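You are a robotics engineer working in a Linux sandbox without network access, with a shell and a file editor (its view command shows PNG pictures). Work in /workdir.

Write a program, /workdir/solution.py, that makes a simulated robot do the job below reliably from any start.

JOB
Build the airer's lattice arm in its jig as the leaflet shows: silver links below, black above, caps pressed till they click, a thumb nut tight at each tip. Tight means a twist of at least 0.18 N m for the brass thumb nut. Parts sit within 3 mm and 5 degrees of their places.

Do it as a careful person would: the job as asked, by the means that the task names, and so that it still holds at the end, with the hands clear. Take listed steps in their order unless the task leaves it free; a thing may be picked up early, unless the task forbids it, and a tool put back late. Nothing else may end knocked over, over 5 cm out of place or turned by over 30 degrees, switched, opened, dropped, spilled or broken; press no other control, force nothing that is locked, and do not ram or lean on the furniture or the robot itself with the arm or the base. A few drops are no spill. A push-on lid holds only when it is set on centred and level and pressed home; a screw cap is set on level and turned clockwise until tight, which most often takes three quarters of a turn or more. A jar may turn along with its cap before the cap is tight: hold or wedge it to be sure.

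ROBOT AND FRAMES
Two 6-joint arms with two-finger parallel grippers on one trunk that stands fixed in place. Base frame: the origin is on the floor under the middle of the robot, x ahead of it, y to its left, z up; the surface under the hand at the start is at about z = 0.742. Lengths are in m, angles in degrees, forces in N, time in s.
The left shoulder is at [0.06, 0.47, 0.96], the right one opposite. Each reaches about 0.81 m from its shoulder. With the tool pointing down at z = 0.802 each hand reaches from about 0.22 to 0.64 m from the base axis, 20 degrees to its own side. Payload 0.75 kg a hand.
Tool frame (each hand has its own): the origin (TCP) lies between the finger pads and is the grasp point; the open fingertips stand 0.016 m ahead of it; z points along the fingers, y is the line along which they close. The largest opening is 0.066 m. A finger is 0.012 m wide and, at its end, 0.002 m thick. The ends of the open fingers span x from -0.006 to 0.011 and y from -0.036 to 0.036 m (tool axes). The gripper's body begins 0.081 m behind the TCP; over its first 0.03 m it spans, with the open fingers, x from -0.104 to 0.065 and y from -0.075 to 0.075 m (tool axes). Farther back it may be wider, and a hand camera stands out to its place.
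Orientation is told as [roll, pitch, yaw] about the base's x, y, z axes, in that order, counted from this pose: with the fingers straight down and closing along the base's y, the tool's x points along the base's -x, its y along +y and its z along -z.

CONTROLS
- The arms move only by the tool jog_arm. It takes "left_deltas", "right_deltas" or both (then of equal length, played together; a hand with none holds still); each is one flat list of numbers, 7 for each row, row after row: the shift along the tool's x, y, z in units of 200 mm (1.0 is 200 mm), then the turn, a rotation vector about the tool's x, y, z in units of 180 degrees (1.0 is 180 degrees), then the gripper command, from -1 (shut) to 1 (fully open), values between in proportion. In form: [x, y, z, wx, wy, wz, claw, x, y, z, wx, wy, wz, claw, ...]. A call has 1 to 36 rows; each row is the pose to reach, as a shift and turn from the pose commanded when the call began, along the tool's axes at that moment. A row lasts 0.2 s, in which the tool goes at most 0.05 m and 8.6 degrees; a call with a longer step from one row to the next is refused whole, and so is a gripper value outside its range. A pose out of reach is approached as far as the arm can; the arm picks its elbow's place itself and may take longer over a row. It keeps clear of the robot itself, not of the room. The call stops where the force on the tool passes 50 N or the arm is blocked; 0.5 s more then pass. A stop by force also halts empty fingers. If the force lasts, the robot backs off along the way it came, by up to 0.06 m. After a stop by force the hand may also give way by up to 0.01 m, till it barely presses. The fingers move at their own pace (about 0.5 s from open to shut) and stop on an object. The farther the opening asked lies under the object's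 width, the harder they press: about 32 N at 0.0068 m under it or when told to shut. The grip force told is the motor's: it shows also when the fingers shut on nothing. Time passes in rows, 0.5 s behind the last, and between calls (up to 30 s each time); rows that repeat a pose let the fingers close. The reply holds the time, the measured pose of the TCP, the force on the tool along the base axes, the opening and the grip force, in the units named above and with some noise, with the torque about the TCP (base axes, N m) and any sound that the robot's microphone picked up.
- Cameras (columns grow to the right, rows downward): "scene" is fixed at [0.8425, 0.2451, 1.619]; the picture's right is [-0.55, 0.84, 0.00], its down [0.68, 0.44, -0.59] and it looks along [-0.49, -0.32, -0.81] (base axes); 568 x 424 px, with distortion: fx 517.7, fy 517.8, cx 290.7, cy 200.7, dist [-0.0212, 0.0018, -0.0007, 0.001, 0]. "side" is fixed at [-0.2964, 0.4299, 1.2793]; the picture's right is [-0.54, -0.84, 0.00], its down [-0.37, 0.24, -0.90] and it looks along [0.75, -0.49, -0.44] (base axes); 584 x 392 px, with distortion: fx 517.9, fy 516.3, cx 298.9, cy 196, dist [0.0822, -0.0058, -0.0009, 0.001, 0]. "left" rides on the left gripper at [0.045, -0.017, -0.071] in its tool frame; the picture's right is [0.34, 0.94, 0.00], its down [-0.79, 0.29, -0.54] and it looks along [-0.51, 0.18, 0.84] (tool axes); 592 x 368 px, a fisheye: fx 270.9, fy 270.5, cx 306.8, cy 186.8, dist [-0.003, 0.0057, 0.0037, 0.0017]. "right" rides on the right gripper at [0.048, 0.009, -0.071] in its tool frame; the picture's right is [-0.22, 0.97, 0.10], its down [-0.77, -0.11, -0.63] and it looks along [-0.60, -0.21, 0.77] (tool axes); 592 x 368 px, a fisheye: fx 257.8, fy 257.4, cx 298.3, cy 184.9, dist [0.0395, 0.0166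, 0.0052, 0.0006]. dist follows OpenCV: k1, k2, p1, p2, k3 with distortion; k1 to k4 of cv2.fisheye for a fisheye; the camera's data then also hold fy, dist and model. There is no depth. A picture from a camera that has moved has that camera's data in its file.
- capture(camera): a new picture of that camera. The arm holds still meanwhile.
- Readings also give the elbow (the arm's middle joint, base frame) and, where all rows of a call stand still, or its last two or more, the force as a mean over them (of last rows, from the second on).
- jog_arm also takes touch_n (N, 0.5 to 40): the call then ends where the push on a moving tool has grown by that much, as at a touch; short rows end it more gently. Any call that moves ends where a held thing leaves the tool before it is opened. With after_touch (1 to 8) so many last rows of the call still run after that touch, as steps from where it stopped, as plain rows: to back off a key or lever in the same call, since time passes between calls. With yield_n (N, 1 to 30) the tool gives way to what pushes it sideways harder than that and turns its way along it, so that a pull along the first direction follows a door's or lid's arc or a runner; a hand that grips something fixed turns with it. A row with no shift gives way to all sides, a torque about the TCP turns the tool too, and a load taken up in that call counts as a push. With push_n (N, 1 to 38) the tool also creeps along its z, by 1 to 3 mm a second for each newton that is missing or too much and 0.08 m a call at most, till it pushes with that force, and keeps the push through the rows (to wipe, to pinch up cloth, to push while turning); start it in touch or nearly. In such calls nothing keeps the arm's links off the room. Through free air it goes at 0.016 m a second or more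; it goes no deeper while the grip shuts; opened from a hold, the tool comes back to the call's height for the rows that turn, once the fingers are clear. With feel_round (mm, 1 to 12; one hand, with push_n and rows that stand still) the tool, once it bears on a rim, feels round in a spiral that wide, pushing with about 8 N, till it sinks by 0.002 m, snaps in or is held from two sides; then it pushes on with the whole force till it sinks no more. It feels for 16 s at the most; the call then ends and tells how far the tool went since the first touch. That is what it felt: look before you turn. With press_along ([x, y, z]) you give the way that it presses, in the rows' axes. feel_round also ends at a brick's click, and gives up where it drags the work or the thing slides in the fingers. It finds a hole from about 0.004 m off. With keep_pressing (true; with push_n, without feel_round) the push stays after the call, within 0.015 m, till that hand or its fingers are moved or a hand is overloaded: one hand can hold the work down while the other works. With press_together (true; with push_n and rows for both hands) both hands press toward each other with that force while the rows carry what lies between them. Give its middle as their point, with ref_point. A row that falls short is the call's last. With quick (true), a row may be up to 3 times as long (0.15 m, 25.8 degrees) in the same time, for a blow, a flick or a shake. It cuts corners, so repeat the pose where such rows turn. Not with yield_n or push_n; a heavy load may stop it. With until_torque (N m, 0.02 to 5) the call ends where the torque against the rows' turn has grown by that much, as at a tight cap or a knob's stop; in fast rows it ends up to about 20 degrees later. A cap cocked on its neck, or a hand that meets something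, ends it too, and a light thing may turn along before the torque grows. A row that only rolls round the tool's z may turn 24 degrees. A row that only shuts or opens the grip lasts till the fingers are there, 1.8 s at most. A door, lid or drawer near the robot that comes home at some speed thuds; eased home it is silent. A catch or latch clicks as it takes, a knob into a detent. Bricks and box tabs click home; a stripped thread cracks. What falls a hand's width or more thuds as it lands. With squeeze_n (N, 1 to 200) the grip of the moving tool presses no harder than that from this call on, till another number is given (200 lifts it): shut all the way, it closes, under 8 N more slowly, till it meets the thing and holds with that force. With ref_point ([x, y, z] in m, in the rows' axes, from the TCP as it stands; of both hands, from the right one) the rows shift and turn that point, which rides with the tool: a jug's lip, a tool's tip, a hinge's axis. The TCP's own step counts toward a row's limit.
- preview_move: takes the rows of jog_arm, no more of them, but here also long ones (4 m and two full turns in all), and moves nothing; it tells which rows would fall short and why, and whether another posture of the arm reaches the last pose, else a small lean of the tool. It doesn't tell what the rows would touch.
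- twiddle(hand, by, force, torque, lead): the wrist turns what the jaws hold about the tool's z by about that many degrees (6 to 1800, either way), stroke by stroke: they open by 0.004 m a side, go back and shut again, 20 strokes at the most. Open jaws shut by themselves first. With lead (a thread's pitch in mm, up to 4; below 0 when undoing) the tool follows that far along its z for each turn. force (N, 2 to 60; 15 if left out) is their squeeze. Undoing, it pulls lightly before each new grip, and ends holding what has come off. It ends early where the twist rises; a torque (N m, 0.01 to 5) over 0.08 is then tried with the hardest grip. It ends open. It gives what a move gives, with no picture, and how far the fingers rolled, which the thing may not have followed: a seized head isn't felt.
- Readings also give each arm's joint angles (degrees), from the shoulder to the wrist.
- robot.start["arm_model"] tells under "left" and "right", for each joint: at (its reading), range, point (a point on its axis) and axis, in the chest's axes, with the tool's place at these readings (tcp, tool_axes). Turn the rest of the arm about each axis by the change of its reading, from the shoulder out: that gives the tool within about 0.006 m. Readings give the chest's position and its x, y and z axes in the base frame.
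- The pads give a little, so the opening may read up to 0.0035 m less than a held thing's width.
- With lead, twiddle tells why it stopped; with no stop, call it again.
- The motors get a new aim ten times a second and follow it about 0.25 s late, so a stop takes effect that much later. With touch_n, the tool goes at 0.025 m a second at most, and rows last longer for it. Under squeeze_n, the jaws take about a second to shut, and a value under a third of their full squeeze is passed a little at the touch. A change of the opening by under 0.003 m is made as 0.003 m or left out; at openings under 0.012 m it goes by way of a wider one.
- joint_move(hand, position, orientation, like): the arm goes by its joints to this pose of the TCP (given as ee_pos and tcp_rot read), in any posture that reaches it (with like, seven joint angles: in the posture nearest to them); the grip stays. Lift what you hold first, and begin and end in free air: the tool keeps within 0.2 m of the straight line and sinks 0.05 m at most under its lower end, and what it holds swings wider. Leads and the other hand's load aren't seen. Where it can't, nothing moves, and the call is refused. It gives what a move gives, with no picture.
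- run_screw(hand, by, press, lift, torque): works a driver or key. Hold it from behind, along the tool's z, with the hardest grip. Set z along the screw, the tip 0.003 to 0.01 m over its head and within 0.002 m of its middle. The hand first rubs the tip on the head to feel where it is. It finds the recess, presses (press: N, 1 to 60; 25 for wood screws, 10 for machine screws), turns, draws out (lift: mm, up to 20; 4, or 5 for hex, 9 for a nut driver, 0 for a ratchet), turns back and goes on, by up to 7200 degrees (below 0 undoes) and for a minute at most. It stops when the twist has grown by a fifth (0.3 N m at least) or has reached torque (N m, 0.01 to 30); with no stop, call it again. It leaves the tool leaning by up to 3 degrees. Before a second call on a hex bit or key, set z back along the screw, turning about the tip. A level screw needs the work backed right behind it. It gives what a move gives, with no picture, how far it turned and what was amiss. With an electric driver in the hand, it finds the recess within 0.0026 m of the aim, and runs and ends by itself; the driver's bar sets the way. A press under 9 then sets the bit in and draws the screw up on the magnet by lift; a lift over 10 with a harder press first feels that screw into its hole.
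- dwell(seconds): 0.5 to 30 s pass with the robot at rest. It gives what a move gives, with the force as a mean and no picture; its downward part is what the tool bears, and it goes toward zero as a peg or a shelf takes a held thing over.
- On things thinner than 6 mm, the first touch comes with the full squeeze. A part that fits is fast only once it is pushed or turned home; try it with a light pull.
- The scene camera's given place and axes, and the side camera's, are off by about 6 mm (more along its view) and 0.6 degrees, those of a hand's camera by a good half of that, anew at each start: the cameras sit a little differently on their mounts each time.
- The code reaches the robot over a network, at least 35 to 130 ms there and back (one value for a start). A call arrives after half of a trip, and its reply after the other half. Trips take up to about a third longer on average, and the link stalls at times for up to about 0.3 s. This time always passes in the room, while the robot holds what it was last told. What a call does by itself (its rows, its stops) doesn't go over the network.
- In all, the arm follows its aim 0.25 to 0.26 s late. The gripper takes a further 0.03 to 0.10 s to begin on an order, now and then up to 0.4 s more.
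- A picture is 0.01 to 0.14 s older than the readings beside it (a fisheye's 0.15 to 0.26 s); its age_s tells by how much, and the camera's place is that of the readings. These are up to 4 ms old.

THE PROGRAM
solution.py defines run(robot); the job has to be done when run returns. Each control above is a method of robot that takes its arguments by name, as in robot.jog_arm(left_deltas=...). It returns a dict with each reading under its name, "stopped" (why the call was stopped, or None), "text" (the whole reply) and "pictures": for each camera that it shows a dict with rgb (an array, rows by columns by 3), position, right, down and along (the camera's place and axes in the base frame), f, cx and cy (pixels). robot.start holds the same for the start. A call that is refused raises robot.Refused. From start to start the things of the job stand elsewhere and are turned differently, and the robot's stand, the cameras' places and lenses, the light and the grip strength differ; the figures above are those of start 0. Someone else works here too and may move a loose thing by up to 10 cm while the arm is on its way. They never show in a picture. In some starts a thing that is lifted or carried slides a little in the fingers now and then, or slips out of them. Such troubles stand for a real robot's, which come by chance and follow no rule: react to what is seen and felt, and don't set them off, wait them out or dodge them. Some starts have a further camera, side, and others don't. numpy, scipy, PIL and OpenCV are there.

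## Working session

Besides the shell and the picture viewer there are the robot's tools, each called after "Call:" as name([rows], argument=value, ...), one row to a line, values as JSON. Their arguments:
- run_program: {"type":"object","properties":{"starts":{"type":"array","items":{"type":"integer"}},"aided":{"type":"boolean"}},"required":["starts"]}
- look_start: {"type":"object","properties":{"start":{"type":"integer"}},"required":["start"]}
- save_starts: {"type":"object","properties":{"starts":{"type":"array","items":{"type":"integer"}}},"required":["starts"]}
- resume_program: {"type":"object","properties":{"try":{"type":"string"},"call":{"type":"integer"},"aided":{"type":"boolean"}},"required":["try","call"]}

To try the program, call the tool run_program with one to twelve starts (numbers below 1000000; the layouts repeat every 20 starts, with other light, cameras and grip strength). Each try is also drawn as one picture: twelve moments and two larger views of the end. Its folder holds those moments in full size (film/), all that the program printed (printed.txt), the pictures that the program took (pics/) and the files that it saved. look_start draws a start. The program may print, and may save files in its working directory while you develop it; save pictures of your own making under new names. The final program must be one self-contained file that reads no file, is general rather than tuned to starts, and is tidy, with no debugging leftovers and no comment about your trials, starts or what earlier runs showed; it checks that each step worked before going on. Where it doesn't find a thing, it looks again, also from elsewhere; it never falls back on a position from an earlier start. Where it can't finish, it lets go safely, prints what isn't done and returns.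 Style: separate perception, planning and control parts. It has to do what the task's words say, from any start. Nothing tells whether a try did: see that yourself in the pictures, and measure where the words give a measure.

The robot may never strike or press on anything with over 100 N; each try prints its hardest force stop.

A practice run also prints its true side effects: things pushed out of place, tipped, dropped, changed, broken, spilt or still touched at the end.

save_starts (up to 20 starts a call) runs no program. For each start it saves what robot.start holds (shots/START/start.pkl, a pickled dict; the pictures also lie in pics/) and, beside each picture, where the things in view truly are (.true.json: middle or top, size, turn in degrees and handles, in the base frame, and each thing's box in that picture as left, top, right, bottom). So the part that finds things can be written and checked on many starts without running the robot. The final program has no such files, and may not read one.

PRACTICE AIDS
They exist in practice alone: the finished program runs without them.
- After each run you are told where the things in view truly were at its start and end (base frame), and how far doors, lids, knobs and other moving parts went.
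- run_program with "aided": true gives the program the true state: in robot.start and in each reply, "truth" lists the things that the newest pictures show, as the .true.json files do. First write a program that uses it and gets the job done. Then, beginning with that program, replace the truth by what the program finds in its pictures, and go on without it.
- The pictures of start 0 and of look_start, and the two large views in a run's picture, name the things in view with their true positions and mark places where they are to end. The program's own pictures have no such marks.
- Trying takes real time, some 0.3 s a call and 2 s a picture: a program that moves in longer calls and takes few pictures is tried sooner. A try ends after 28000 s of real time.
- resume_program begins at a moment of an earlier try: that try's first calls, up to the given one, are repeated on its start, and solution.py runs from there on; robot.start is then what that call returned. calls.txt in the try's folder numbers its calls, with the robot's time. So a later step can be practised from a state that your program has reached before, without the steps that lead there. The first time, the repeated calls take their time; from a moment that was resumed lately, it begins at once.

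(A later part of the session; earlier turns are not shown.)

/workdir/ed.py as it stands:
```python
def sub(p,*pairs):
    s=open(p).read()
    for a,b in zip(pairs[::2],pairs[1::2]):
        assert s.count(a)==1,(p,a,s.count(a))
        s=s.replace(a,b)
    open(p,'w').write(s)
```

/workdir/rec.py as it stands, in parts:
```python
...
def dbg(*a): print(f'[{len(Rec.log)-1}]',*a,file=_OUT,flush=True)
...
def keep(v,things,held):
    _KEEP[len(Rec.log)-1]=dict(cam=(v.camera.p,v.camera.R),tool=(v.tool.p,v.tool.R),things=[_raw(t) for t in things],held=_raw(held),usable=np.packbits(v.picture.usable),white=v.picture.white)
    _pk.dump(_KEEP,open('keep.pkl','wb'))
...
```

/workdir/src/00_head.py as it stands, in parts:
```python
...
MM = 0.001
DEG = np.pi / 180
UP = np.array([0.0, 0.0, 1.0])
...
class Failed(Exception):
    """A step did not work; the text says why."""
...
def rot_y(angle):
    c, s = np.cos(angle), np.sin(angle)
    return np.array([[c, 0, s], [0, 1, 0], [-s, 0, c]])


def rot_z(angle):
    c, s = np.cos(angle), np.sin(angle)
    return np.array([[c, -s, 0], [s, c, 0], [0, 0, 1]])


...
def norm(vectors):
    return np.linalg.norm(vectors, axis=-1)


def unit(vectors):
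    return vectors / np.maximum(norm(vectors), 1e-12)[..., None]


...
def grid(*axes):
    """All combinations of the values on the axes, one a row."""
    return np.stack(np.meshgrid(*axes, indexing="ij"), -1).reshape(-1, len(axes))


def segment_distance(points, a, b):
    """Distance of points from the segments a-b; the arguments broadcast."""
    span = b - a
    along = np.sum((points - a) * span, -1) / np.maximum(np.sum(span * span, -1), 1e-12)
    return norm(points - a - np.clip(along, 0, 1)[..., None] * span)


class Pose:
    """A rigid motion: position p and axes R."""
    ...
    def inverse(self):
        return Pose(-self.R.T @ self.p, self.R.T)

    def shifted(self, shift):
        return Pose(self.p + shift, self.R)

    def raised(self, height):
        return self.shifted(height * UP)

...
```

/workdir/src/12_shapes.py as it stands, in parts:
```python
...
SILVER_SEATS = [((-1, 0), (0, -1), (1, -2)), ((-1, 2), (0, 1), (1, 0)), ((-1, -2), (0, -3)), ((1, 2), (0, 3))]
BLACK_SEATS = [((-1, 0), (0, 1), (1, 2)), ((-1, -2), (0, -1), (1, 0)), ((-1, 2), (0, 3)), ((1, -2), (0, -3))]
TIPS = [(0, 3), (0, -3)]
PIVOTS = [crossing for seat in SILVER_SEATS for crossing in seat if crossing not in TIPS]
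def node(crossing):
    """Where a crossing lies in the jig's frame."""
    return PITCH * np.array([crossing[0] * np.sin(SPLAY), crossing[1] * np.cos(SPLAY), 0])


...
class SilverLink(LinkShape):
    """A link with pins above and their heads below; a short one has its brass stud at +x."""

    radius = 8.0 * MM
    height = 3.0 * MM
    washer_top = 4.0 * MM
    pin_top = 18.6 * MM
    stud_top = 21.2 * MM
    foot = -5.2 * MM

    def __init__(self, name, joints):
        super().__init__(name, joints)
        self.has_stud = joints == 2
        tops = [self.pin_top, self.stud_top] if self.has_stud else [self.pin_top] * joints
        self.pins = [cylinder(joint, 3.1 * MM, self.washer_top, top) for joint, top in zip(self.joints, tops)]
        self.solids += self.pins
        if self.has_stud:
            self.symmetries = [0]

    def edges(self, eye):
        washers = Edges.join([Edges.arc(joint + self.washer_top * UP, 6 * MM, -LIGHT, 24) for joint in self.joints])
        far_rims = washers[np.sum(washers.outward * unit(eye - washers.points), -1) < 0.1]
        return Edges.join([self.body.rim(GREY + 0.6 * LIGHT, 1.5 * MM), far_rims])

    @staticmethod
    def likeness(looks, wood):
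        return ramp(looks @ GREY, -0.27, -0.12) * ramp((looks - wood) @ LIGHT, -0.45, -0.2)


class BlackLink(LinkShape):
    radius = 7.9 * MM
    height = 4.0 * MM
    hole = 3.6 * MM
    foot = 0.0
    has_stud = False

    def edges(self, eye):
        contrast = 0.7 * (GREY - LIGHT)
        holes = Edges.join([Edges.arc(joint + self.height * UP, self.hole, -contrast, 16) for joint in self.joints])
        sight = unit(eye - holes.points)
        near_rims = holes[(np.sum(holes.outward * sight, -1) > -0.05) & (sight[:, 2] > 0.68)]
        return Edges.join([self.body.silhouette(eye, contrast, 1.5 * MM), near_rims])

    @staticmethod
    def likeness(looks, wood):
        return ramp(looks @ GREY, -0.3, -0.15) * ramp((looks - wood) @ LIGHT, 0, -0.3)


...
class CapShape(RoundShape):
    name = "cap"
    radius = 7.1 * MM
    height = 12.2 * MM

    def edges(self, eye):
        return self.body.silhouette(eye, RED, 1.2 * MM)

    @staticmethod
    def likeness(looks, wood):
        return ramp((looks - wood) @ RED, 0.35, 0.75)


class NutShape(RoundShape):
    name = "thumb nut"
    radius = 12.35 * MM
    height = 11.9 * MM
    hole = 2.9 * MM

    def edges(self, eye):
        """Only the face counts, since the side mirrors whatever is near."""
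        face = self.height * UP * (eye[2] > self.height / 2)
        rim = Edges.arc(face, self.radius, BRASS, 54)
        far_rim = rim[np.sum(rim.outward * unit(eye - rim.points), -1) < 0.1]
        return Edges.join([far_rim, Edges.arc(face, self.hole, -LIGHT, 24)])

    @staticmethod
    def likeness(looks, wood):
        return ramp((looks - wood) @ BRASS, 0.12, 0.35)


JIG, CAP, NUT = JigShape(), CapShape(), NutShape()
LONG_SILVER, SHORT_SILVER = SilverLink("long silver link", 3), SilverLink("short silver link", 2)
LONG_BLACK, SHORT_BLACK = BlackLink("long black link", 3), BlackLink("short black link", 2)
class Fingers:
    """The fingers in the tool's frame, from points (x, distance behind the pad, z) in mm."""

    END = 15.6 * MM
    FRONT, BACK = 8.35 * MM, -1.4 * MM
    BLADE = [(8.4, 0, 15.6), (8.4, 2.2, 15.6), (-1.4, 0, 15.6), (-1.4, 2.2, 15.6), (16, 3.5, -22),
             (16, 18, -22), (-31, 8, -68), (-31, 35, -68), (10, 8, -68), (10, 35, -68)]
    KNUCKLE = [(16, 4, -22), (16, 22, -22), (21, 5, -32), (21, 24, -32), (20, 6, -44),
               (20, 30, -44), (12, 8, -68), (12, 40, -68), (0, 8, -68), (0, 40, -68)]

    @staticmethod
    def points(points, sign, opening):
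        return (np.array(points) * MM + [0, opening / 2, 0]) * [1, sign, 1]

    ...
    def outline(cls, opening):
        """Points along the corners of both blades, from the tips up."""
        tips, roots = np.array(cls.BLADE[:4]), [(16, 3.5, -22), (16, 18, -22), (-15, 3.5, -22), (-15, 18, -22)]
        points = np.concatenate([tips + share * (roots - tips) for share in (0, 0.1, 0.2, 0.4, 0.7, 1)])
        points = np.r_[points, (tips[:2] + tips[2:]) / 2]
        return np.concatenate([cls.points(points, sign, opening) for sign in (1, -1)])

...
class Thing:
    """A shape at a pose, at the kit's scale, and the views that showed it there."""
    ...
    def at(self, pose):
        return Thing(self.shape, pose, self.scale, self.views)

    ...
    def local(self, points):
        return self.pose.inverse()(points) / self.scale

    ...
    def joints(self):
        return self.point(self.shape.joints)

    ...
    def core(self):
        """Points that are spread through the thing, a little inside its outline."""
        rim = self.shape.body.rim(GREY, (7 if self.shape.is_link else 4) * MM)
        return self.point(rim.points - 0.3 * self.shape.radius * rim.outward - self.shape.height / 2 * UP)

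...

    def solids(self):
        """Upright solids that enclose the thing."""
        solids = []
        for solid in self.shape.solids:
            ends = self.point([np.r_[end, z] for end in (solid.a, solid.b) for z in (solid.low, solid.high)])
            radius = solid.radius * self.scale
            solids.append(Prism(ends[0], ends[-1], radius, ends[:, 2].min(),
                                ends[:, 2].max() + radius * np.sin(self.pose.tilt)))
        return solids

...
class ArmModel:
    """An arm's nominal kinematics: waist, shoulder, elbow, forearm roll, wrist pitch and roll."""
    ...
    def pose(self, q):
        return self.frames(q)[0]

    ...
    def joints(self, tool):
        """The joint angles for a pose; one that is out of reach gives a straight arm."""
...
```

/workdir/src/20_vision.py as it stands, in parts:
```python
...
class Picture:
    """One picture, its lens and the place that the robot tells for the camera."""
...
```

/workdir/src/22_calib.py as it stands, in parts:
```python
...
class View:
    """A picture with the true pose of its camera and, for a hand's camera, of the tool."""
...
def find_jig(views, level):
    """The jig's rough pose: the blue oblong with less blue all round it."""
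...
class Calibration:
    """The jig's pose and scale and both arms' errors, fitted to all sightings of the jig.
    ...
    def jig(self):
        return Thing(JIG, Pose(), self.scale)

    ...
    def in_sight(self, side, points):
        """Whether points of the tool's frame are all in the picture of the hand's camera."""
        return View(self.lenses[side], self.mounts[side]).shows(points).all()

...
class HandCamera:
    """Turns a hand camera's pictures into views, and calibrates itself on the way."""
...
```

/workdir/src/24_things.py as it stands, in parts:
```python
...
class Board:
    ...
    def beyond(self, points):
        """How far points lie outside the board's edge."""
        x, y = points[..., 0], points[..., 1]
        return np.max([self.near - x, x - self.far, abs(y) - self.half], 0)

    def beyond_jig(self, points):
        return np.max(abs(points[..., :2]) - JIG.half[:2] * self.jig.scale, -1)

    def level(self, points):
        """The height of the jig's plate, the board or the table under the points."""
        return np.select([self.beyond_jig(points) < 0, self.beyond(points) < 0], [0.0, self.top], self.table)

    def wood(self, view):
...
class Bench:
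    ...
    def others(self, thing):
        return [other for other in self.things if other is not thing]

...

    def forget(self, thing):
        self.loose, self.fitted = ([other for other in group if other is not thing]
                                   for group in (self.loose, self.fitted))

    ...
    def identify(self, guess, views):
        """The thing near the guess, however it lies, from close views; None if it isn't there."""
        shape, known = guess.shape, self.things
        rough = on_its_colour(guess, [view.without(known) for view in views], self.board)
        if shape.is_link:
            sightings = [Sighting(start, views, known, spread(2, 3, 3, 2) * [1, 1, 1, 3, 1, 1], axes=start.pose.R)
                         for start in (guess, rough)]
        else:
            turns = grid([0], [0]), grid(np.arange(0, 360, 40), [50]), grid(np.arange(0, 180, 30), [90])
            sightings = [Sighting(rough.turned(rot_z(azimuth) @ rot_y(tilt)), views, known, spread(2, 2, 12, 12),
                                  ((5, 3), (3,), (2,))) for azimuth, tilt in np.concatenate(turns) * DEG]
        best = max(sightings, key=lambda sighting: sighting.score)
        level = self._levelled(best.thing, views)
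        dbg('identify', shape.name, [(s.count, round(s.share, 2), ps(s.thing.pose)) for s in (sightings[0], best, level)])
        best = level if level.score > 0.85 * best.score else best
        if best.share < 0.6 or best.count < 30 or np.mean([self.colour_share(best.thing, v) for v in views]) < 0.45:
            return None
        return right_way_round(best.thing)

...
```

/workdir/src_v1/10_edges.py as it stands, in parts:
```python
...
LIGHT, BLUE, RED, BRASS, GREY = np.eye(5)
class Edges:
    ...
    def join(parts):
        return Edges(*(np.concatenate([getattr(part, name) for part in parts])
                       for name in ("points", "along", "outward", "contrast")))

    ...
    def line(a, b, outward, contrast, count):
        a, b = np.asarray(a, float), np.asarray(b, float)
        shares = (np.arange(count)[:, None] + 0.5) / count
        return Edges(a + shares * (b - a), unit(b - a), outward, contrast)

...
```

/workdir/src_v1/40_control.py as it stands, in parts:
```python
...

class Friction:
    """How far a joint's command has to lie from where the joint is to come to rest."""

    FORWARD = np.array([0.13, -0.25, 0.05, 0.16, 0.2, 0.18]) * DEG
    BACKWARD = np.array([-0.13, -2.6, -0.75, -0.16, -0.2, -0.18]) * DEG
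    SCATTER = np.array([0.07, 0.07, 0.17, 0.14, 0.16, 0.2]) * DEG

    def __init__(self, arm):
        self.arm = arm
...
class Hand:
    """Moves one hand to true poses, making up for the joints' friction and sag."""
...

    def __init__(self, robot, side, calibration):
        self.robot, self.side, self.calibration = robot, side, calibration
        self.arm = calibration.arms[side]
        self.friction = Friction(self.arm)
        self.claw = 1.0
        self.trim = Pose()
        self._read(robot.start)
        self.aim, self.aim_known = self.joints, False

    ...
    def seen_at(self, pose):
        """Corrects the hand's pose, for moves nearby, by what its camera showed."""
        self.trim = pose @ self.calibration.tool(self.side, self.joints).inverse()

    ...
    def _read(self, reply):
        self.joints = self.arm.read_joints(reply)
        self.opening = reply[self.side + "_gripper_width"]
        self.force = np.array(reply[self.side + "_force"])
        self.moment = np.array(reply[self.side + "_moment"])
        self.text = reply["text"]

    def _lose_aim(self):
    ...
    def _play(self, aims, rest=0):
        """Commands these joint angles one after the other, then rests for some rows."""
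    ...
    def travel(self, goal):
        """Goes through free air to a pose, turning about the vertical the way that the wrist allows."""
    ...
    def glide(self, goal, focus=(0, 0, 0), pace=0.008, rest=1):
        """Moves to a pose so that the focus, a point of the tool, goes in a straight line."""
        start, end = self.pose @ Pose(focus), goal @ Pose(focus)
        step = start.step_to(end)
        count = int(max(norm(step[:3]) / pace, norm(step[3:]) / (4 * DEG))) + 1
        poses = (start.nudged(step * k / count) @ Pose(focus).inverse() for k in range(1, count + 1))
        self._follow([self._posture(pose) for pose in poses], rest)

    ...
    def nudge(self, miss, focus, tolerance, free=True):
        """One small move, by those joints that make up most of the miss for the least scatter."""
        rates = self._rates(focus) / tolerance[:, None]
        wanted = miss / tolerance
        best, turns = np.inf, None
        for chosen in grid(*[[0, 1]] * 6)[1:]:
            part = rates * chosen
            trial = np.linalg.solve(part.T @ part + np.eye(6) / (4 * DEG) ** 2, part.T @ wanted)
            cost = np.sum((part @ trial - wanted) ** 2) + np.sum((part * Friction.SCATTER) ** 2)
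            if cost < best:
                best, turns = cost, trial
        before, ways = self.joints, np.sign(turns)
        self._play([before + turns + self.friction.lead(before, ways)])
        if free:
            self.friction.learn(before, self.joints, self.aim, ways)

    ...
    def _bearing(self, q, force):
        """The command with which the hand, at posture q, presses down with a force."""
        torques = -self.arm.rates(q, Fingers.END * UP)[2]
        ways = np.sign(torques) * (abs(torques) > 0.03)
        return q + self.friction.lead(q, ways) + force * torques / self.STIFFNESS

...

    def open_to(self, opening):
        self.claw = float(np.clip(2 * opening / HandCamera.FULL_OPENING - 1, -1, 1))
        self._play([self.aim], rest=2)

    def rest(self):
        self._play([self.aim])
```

View /workdir/v/a.png

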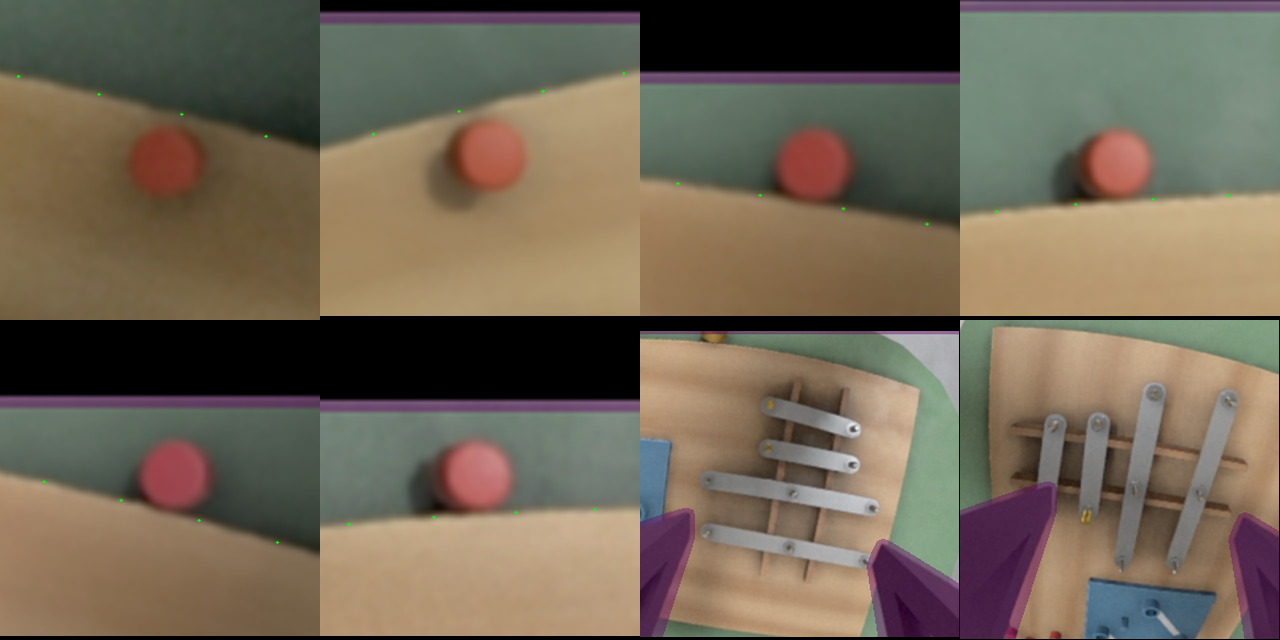

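```bash
cd /workdir && cat > src/30_plan.py <<'E'
# =============================================================================
# Planning
# =============================================================================

CRUISE = 52 * MM

# The leaflet's steps: each thing and the crossings that it is to sit on.
LEAFLET = [*zip([LONG_SILVER, LONG_SILVER, SHORT_SILVER, SHORT_SILVER], SILVER_SEATS),
           *zip([LONG_BLACK, LONG_BLACK, SHORT_BLACK, SHORT_BLACK], BLACK_SEATS),
           *((CAP, (pivot,)) for pivot in sorted(PIVOTS, key=lambda pivot: (-pivot[1], -pivot[0]))),
           *((NUT, (tip,)) for tip in TIPS)]


def pointing(position, heading, lean):
    """The tool with its fingers down, their tips leaning toward the heading and its camera behind."""
    return Pose(position, rot_z(heading) @ rot_y(np.pi - lean))


def mirrored(side, x, y, z, heading, lean):
    """A pose that is given for the left hand, with angles in degrees, for either hand."""
    sign = 1 if side == "left" else -1
    return pointing((x, sign * y, z), sign * heading * DEG, lean * DEG)


def pinch(point, heading, lean, depth):
    """The tool with the point between its pads and its fingertips' lowest corner depth below that."""
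    behind = (depth - (Fingers.FRONT - Fingers.PAD[0]) * np.sin(lean)) / np.cos(lean)
    return pointing(point, heading, lean) @ Pose((-Fingers.PAD[0], 0, behind - Fingers.END))


def above(tool, way=UP):
    """The tool drawn up till its fingertips clear all that is on the bench."""
    return tool.shifted(way * max(0, CRUISE - tool(Fingers.END * UP)[2]) / way[2])


def off_ground(tool, opening, board):
    """The tool raised as far as its fingertips would be in the ground."""
    tips = tool(Fingers.outline(opening))
    return tool.raised(max(0, np.max(board.level(tips) + 0.3 * MM - tips[:, 2])))


def seat(shape, crossings, bench):
    """The thing as it is to sit in the arm, on the joints of the links that are there already."""
    scale = bench.board.jig.scale
    places = []
    for crossing in crossings:
        below = [joint for link in bench.fitted for joint in link.joints
                 if norm((joint - node(crossing) * scale)[:2]) < 5 * MM]
        places.append(np.mean(below or [node(crossing) * scale], 0)[:2])
    height = JIG.seat
    if not isinstance(shape, SilverLink):
        height += SilverLink.washer_top + (0 if shape.is_link else BlackLink.height)
    yaw = np.arctan2(*(places[-1] - places[0])[::-1])
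    return Thing(shape, Pose(np.r_[np.mean(places, 0), height * scale], rot_z(yaw)), scale)


class Obstacles:
    """All that stands on the bench, for telling how much room there is."""

    def __init__(self, board, things):
        self.board = board
        solids = board.rails + [solid for thing in [board.jig, *things] for solid in thing.solids()]
        self.a, self.b, self.radius, self.high = (np.array([getattr(solid, name) for solid in solids])
                                                  for name in ("a", "b", "radius", "high"))

    def room(self, points):
        """The least distance of the points from any solid."""
        beside = segment_distance(points[:, None, :2], self.a, self.b) - self.radius
        return np.maximum(beside, points[:, None, 2] - self.high).min()

    def entry(self, goal):
        """How far above a goal a thing has to be lined up with it."""
        under = goal.distance((self.a + self.b) / 2) < 0
        return np.max(self.high[under] - goal.bottom, initial=4 * MM)


# A hand takes a thing and sets it down.  The grip is the tool's pose in the
# thing's frame; start and goal are the thing before and after.
Move = namedtuple("Move", "cost side grip thing start goal")
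NO_MOVE = Move(np.inf, None, None, None, None, None)


def cheapest(moves):
    return sorted((move for move in moves if move.cost < np.inf), key=lambda move: move.cost)


class Planner:
    """Chooses things, hands and grips."""

    LEANS = np.arange(0, 36, 5) * DEG
    SWINGS = np.arange(-30, 41, 10) * DEG
    FAIR_COST = 9

    def __init__(self, calibration):
        self.calibration = calibration

    @staticmethod
    def opening(thing):
        return thing.width + 10 * MM

    def strain(self, side, tool):
        """How awkward a pose is for an arm; infinite if it can't work there."""
        _, _, elbow, twist, pitch, roll = abs(self.calibration.joints(side, tool.raised(0.03))) / DEG
        if elbow < 36 or twist > 100 or not 15 < pitch < 105 or roll > 165:
            return np.inf
        return (max(0, 65 - elbow) / 15) ** 2 + (roll / 130) ** 2 + (twist / 60) ** 2

    def lookout(self, point, side):
        """The hand and pose for a look at all that is near a point."""
        poses = [(hand, pointing(np.r_[point[:2], 0.15], heading, -10 * DEG) @ Pose((0.02, 0, 0)))
                 for hand in SIDES for heading in np.arange(-120, 121, 30) * DEG]
        poses += [(hand, mirrored(hand, -0.08, abs(point[1]), 0.16, 0, 0)) for hand in SIDES]
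        return min(poses, key=lambda pose: min(99, self.strain(*pose)) + (pose[0] != side)
                   + 40 * norm((pose[1].p - point)[:2]))

    def viewpoint(self, thing, side, taken):
        """The hand and pose for a close look at a thing: first from above, then from other sides."""
        point, distance = thing.middle, 0.085 if thing.shape.is_link else 0.06
        options = []
        for hand, heading, lean in itertools.product(SIDES, np.arange(0, 360, 20) * DEG, self.LEANS[::2]):
            tool = pointing(point, heading, lean) @ Pose((-0.008, 0, -distance))
            tool = above(tool, -tool.R[:, 2])
            ray = unit(point - tool(self.calibration.mounts[hand].p))
            gain = min((min(0.8, norm(ray - unit(point - view.camera.p))) for view in taken), default=-norm(ray + UP))
            end_on = abs(ray @ thing.pose.R[:, 0]) * thing.shape.is_link
            options.append((self.strain(hand, tool) + (hand != side) - 8 * gain + 5 * end_on, hand, tool))
        cost, hand, tool = min(options, key=lambda option: option[0])
        if cost == np.inf:
            raise Failed(f"a {thing.shape.name} seems to lie out of reach")
        return hand, tool

    def grips(self, side, thing):
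        """The ways to take a thing, as a cost and the tool's pose in the thing's frame."""
        shape, scale = thing.shape, thing.scale
        middle = shape.height * scale / 2
        if shape is NUT:
            return [(0, pinch(middle * UP, 0, 0, middle - 3.5 * MM))]
        if shape is CAP:
            return [((lean / (15 * DEG)) ** 2, pinch(middle * UP, 0, lean, middle - 2.5 * MM)) for lean in self.LEANS]
        grips, end = [], shape.joints[-1, 0] * scale
        for inset, heading, lean in grid(np.arange(15, 61, 5) * MM, [0, np.pi][:1 + shape.has_stud], self.LEANS):
            point = ((inset * scale - end) * np.cos(heading), 0, middle)
            grip = pinch(point, heading, lean, middle + 3 * MM + 3 * MM * np.sin(lean))
            near_end = grip.inverse()([(-(end + 11 * MM) * np.cos(heading), 0, middle)])
            cost = (lean / (20 * DEG)) ** 2 + ((inset - 37 * MM) / (15 * MM)) ** 2
            grips.append((cost + 4 * (not self.calibration.in_sight(side, near_end)), grip))
        return grips

    def crowding(self, tool, thing, obstacles):
        """A cost for the want of room for a hand at a thing.  At a link, the ground may lift the hand a little."""
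        fingers, body = tool(Fingers.outline(self.opening(thing))), tool(Fingers.BODY) - 10 * MM * UP
        points = np.r_[fingers, body]
        over_ground = np.min(points[:, 2] - obstacles.board.level(points, 2.5 * MM)) + 6.5 * MM * thing.shape.is_link
        room = min(obstacles.room(points), 3 * over_ground + 3 * MM)
        return (max(0, 4 * MM - room) / (1.5 * MM)) ** 2

    def stance(self, side, grip, options, obstacles):
        """The best of several poses of a thing for a hand to hold it in, and its cost."""
        best = np.inf, None
        strains = [self.strain(side, option.pose @ grip) for option in options]
        for index in np.argsort(strains):
            if strains[index] >= best[0]:
                break
            cost = strains[index] + self.crowding(options[index].pose @ grip, options[index], obstacles)
            if cost < best[0]:
                best = cost, options[index]
        return best

    def holds(self, thing, obstacles):
        """All the ways in which a hand can hold a thing where it is, the best first."""
        moves, alikes = [], thing.alikes()
        for side in SIDES:
            for cost, grip in self.grips(side, thing):
                more, start = self.stance(side, grip, alikes, obstacles)
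                moves.append(Move(cost + more, side, grip, thing, start, start))
        return cheapest(moves)

    def transfer(self, holds, goals, obstacles):
        """The best move with one of the holds to one of the goals."""
        best = NO_MOVE
        for hold in holds:
            if hold.cost < best.cost:
                more, goal = self.stance(hold.side, hold.grip, goals, obstacles)
                if hold.cost + more < best.cost:
                    best = hold._replace(cost=hold.cost + more, goal=goal)
        return best

    def free_spots(self, thing, obstacles, count):
        """Level places with room for the thing where both arms reach well, the best first."""
        board, base = obstacles.board, self.calibration.base()
        yaws = np.arange(0, 360, 15) * DEG if thing.shape.is_link else [0]
        spots = grid(np.arange(board.near, 0.03, 0.008), np.arange(-0.2, 0.2, 0.012), yaws)
        rim = thing.shape.body.rim(GREY, 6 * MM).points * thing.scale
        rims = np.array([Pose((x, y, board.top), rot_z(yaw))(rim) for x, y, yaw in spots])
        from_jig = board.beyond_jig(rims)
        from_step = np.minimum(-board.beyond(rims).max(1) / 2, np.maximum(from_jig.min(1), -from_jig.max(1)))
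        level = from_step > (3 if thing.shape.is_link else 12) * MM
        spots, rims = spots[level], rims[level]
        room = np.array([obstacles.room(points) for points in rims])
        reach = np.max([norm(spots[:, :2] - base(arm.shoulder)[:2]) for arm in self.calibration.arms.values()], 0)
        crowding = (np.maximum(0, 14 * MM - room) / (4 * MM)) ** 2
        rank = crowding + np.maximum(0, reach - 0.56) / 0.03 + np.random.default_rng(0).random(len(spots))
        for index in [index for index in np.argsort(rank) if room[index] > 3 * MM][:count]:
            x, y, yaw = spots[index]
            height = board.level(spots[index]) - thing.shape.foot * thing.scale
            yield crowding[index], thing.at(Pose((x, y, height), rot_z(yaw)))

    def relay(self, holds, goal, obstacles):
        """The best move to a free spot from which a hand can take the thing on to the goal."""
        onward, best = self.holds(goal, obstacles)[:40], NO_MOVE
        for cost, spot in self.free_spots(goal, obstacles, 80):
            cost += self.transfer(onward, spot.alikes(), obstacles).cost
            if cost < best.cost:
                first = self.transfer(holds[:40], spot.alikes(), obstacles)
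                if cost + first.cost < best.cost:
                    best = first._replace(cost=cost + first.cost)
        return best

    def swings(self, thing, obstacles):
        """Holds across a toppled cap or nut, each with a swing of the hand that turns it toward upright.

        A thing that stands on its head can only be brought onto its side in one go.
        """
        on_head = thing.pose.tilt > 135 * DEG
        headings = np.arctan2(*thing.pose.R[1::-1, 2]) + np.arange(0, 360, 30 if on_head else 180) * DEG
        for side, heading, lean in itertools.product(SIDES, headings, self.SWINGS):
            tool = pointing(thing.middle, heading, lean) @ Pose(-Fingers.PAD)
            grip = thing.pose.inverse() @ tool
            cost = self.stance(side, grip, [thing], obstacles)[0] + (lean / (40 * DEG)) ** 2
            for last in self.SWINGS:
                turned = thing.turned(pointing(UP, 0, last).R @ tool.R.T)
                left = turned.pose.tilt - on_head * np.pi / 2
                yield Move(cost + (left / (10 * DEG)) ** 2 + (last / (40 * DEG)) ** 2, side, grip, thing, thing, turned)

    def righting(self, thing, obstacles):
        """The best move that sets a toppled cap or nut down nearer to upright."""
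        best = NO_MOVE
        swings = cheapest(self.swings(thing, obstacles))[:16]
        for (cost, spot), swing in itertools.product(self.free_spots(thing, obstacles, 24), swings):
            if cost + swing.cost < best.cost:
                shift = np.r_[(spot.middle - swing.goal.middle)[:2], spot.bottom - swing.goal.bottom]
                goal = swing.goal.at(swing.goal.pose.shifted(shift))
                may_roll = goal.pose.tilt > 45 * DEG
                goals = [goal.turned(rot_z(heading * DEG)) for heading in range(0, 360, 180 if may_roll else 20)]
                move = self.transfer([swing._replace(cost=cost + swing.cost)], goals, obstacles)
                best = min(best, move, key=lambda move: move.cost)
        return best

    def next_move(self, goal, bench):
        """The best move toward having one of the loose things at the goal; caps go from left to right."""
        things = sorted((thing for thing in bench.loose if thing.shape is goal.shape), key=lambda t: -t.middle[1])
        upright = [thing for thing in things if thing.shape.is_link or thing.pose.tilt < 20 * DEG]
        obstacles = {thing: Obstacles(bench.board, bench.others(thing)) for thing in things}
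        holds = {}
        for rank, thing in enumerate([thing for thing in upright if thing.is_over(goal)] or upright):
            extra = 1.5 * rank * (not goal.shape.is_link) + 20 * bench.is_buried(thing)
            holds[thing] = [hold._replace(cost=hold.cost + extra) for hold in self.holds(thing, obstacles[thing])]
        moves = cheapest(self.transfer(holds[thing], goal.alikes(), obstacles[thing]) for thing in holds)
        if not moves or moves[0].cost > self.FAIR_COST:
            detours = [self.relay(holds[thing], goal, obstacles[thing]) for thing in list(holds)[:2]]
            detours += [self.righting(thing, obstacles[thing]) for thing in things if thing not in upright]
            moves = cheapest(moves + [move._replace(cost=move.cost + 5) for move in detours])
        if not moves:
            raise Failed(f"no {goal.shape.name} was found within reach")
        return moves[0]


E
python - <<'E'
from ed import sub
sub('src/12_shapes.py',
'''    FRONT, BACK = 8.35 * MM, -1.4 * MM
''','''    FRONT = 8.35 * MM
    PAD = np.array([3.5, 0, 11.4]) * MM
    BODY = grid(np.linspace(-104, 65, 8), np.linspace(-75, 75, 7), [-81]) * MM
''',
'''    def solids(self):
        """Upright solids that enclose the thing."""''',
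'''    def is_over(self, other):
        """Whether the thing lies level with its joints over those of the other."""
        apart = min(norm((alike.joints - other.joints)[:, :2]).max() for alike in self.alikes()[:2])
        return apart < 2.2 * MM and self.pose.tilt < 15 * DEG

    def solids(self):
        """Upright solids that enclose the thing."""''',
'''    stud_top = 21.2 * MM
    foot = -5.2 * MM
''','''    stud_top = 21.2 * MM
    foot = -5.2 * MM
    slack = 2.3 * MM
''',
'''    hole = 3.6 * MM
    foot = 0.0
''','''    hole = 3.6 * MM
    foot = 0.0
    slack = 4 * MM
''',
'''    height = 12.2 * MM
''','''    height = 12.2 * MM
    slack = 4 * MM
''',
'''    hole = 2.9 * MM
''','''    hole = 2.9 * MM
    slack = 10 * MM
    lead = 1 * MM
''')
sub('src/24_things.py',
'''    def level(self, points):
        """The height of the jig's plate, the board or the table under the points."""
        return np.select([self.beyond_jig(points) < 0, self.beyond(points) < 0], [0.0, self.top], self.table)
''','''    def level(self, points, margin=0):
        """The height of the jig's plate, the board or the table under the points."""
        return np.select([self.beyond_jig(points) < margin, self.beyond(points) < margin], [0.0, self.top], self.table)
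''',
'''    def forget(self, thing):''','''    def is_buried(self, thing):
        cores = np.concatenate([other.core() for other in self.things])
        return np.any((thing.distance(cores) < 0) & (thing.local(cores)[:, 2] > thing.shape.height))

    def forget(self, thing):''',
'''        best = level if level.score > 0.85 * best.score else best
        if best.share < 0.6 or''','''        best = level if level.score > (0.85 if shape.is_link else 0.7) * best.score else best
        if best.share < 0.5 or''')
sub('src/40_control.py',
'''class Friction:''','''class Microphone:
    """Counts the caps that are heard to snap on, less those that pop off again."""

    def __init__(self):
        self.clicks = 0

    def listen(self, reply):
        sounds = " ".join(line for line in reply["text"].splitlines() if line.startswith("heard"))
        self.clicks += sounds.count("snap") - sounds.count("pop")
        return reply


class Friction:''',
'''    def __init__(self, robot, side, calibration):
        self.robot, self.side, self.calibration = robot, side, calibration
''','''    def __init__(self, robot, side, calibration, microphone):
        self.robot, self.side, self.calibration, self.microphone = robot, side, calibration, microphone
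''',
'''        self.force = np.array(reply[self.side + "_force"])
        self.moment = np.array(reply[self.side + "_moment"])
        self.text = reply["text"]
''','''        self.force = np.array(reply[self.side + "_force"])  # dbg
        self.twist = reply[self.side + "_moment"][2]
        self.microphone.listen(reply)
''',
'''            cost = np.sum((part @ trial - wanted) ** 2) + np.sum((part * Friction.SCATTER) ** 2)
''','''            left = abs(part @ trial - wanted)
            cost = np.sum(left ** 2 + 10 * np.maximum(0, left - 0.7) ** 2) + np.sum((part * Friction.SCATTER) ** 2)
''',
'''    def open_to(self, opening):''','''    def relax(self):
        """Ends all pushing, where the hand is."""
        self._play([self._bearing(self.joints, 0)])

    def unwind(self):
        """Rolls the wrist anticlockwise, as far as it goes."""
        self._play([np.r_[self.aim[:5], -160 * DEG]])

    def wind(self, centre, lead, stride, torque):
        """Screws clockwise about an upright axis, as far as the wrist goes; tells if the torque was reached."""
        start, focus, angle, twists = self.pose, self.pose.inverse()(centre), 0, [0, 0, 0]
        while self.joints[5] < 140 * DEG:
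            angle += stride if twists[-1] < 0.45 * torque else 5 * DEG
            screwed = Pose(centre, rot_z(-angle)).raised(-lead * angle / (2 * np.pi))
            self.glide(screwed @ start.shifted(-centre), focus, rest=0)
            twists.append(self.twist)
            dbg('  wind', round(angle / DEG), self.twist, round((self.aim - self.joints)[5] / DEG, 2), self.force, round(self.opening * 1e3, 1))
            if self.twist > torque or min(twists[-4:]) > 0.75 * torque:
                return True
        return False

    def open_to(self, opening):''',
'''    def rest(self):
        self._play([self.aim])
''','''    def holds(self, thing):
        return self.claw == -1 and -5 * MM < self.opening - thing.width < 1.5 * MM


class Rig:
    """Both hands and their cameras.  One hand at a time is over the bench."""

    BENCH_LEVEL = 0.757

    def __init__(self, robot):
        self.robot, self.microphone, self.side = robot, Microphone(), None
        self.calibration = Calibration({side: ArmModel(side, robot.start) for side in SIDES})
        self.hands = {side: Hand(robot, side, self.calibration, self.microphone) for side in SIDES}
        self.cameras = {side: HandCamera(side, robot.start, self.calibration) for side in SIDES}

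    @property
    def hand(self):
        return self.hands[self.side]

    def _capture(self, camera):
        return self.microphone.listen(self.robot.capture(camera=camera))["pictures"][camera]

    def _park(self, side):
        self.hands[side].travel(self.calibration.base() @ mirrored(side, 0.3, 0.36, 0.93, -20, 0))

    def get_bearings(self):
        """Finds the jig roughly with the fixed cameras, once the hands are out of their way."""
        first = {side: (self.robot.start["pictures"][side], hand.joints, hand.opening)
                 for side, hand in self.hands.items()}
        for side in SIDES:
            self._park(side)
        cameras = [camera for camera in ("scene", "side") if camera in self.robot.start["pictures"]]
        for names in (cameras, cameras + list(SIDES)):
            pictures = [Picture(self._capture(name)) for name in names]
            rough = find_jig([View(picture, picture.told) for picture in pictures], self.BENCH_LEVEL)
            if rough:
                break
        else:
            raise Failed("the jig was not found")
        self.calibration.rough_jig = rough
        for side in SIDES:
            self.cameras[side].view(*first[side], things=())

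    def use(self, side):
        """Parks the hand that is over the bench, unless it is this one."""
        if self.side not in (None, side):
            self._park(self.side)
        self.side = side

    def look(self, things=(), held=None):
        """A view from where the hand is."""
        view = self.cameras[self.side].view(self._capture(self.side), self.hand.joints, self.hand.opening, things, held)
        self.hand.seen_at(view.tool)
        keep(self, view, things, held)  # dbg
        return view

    def look_from(self, side, tool, things=()):
        self.use(side)
        self.hand.travel(tool)
        return self.look(things)
''')
E
```

```text
(no output)
```

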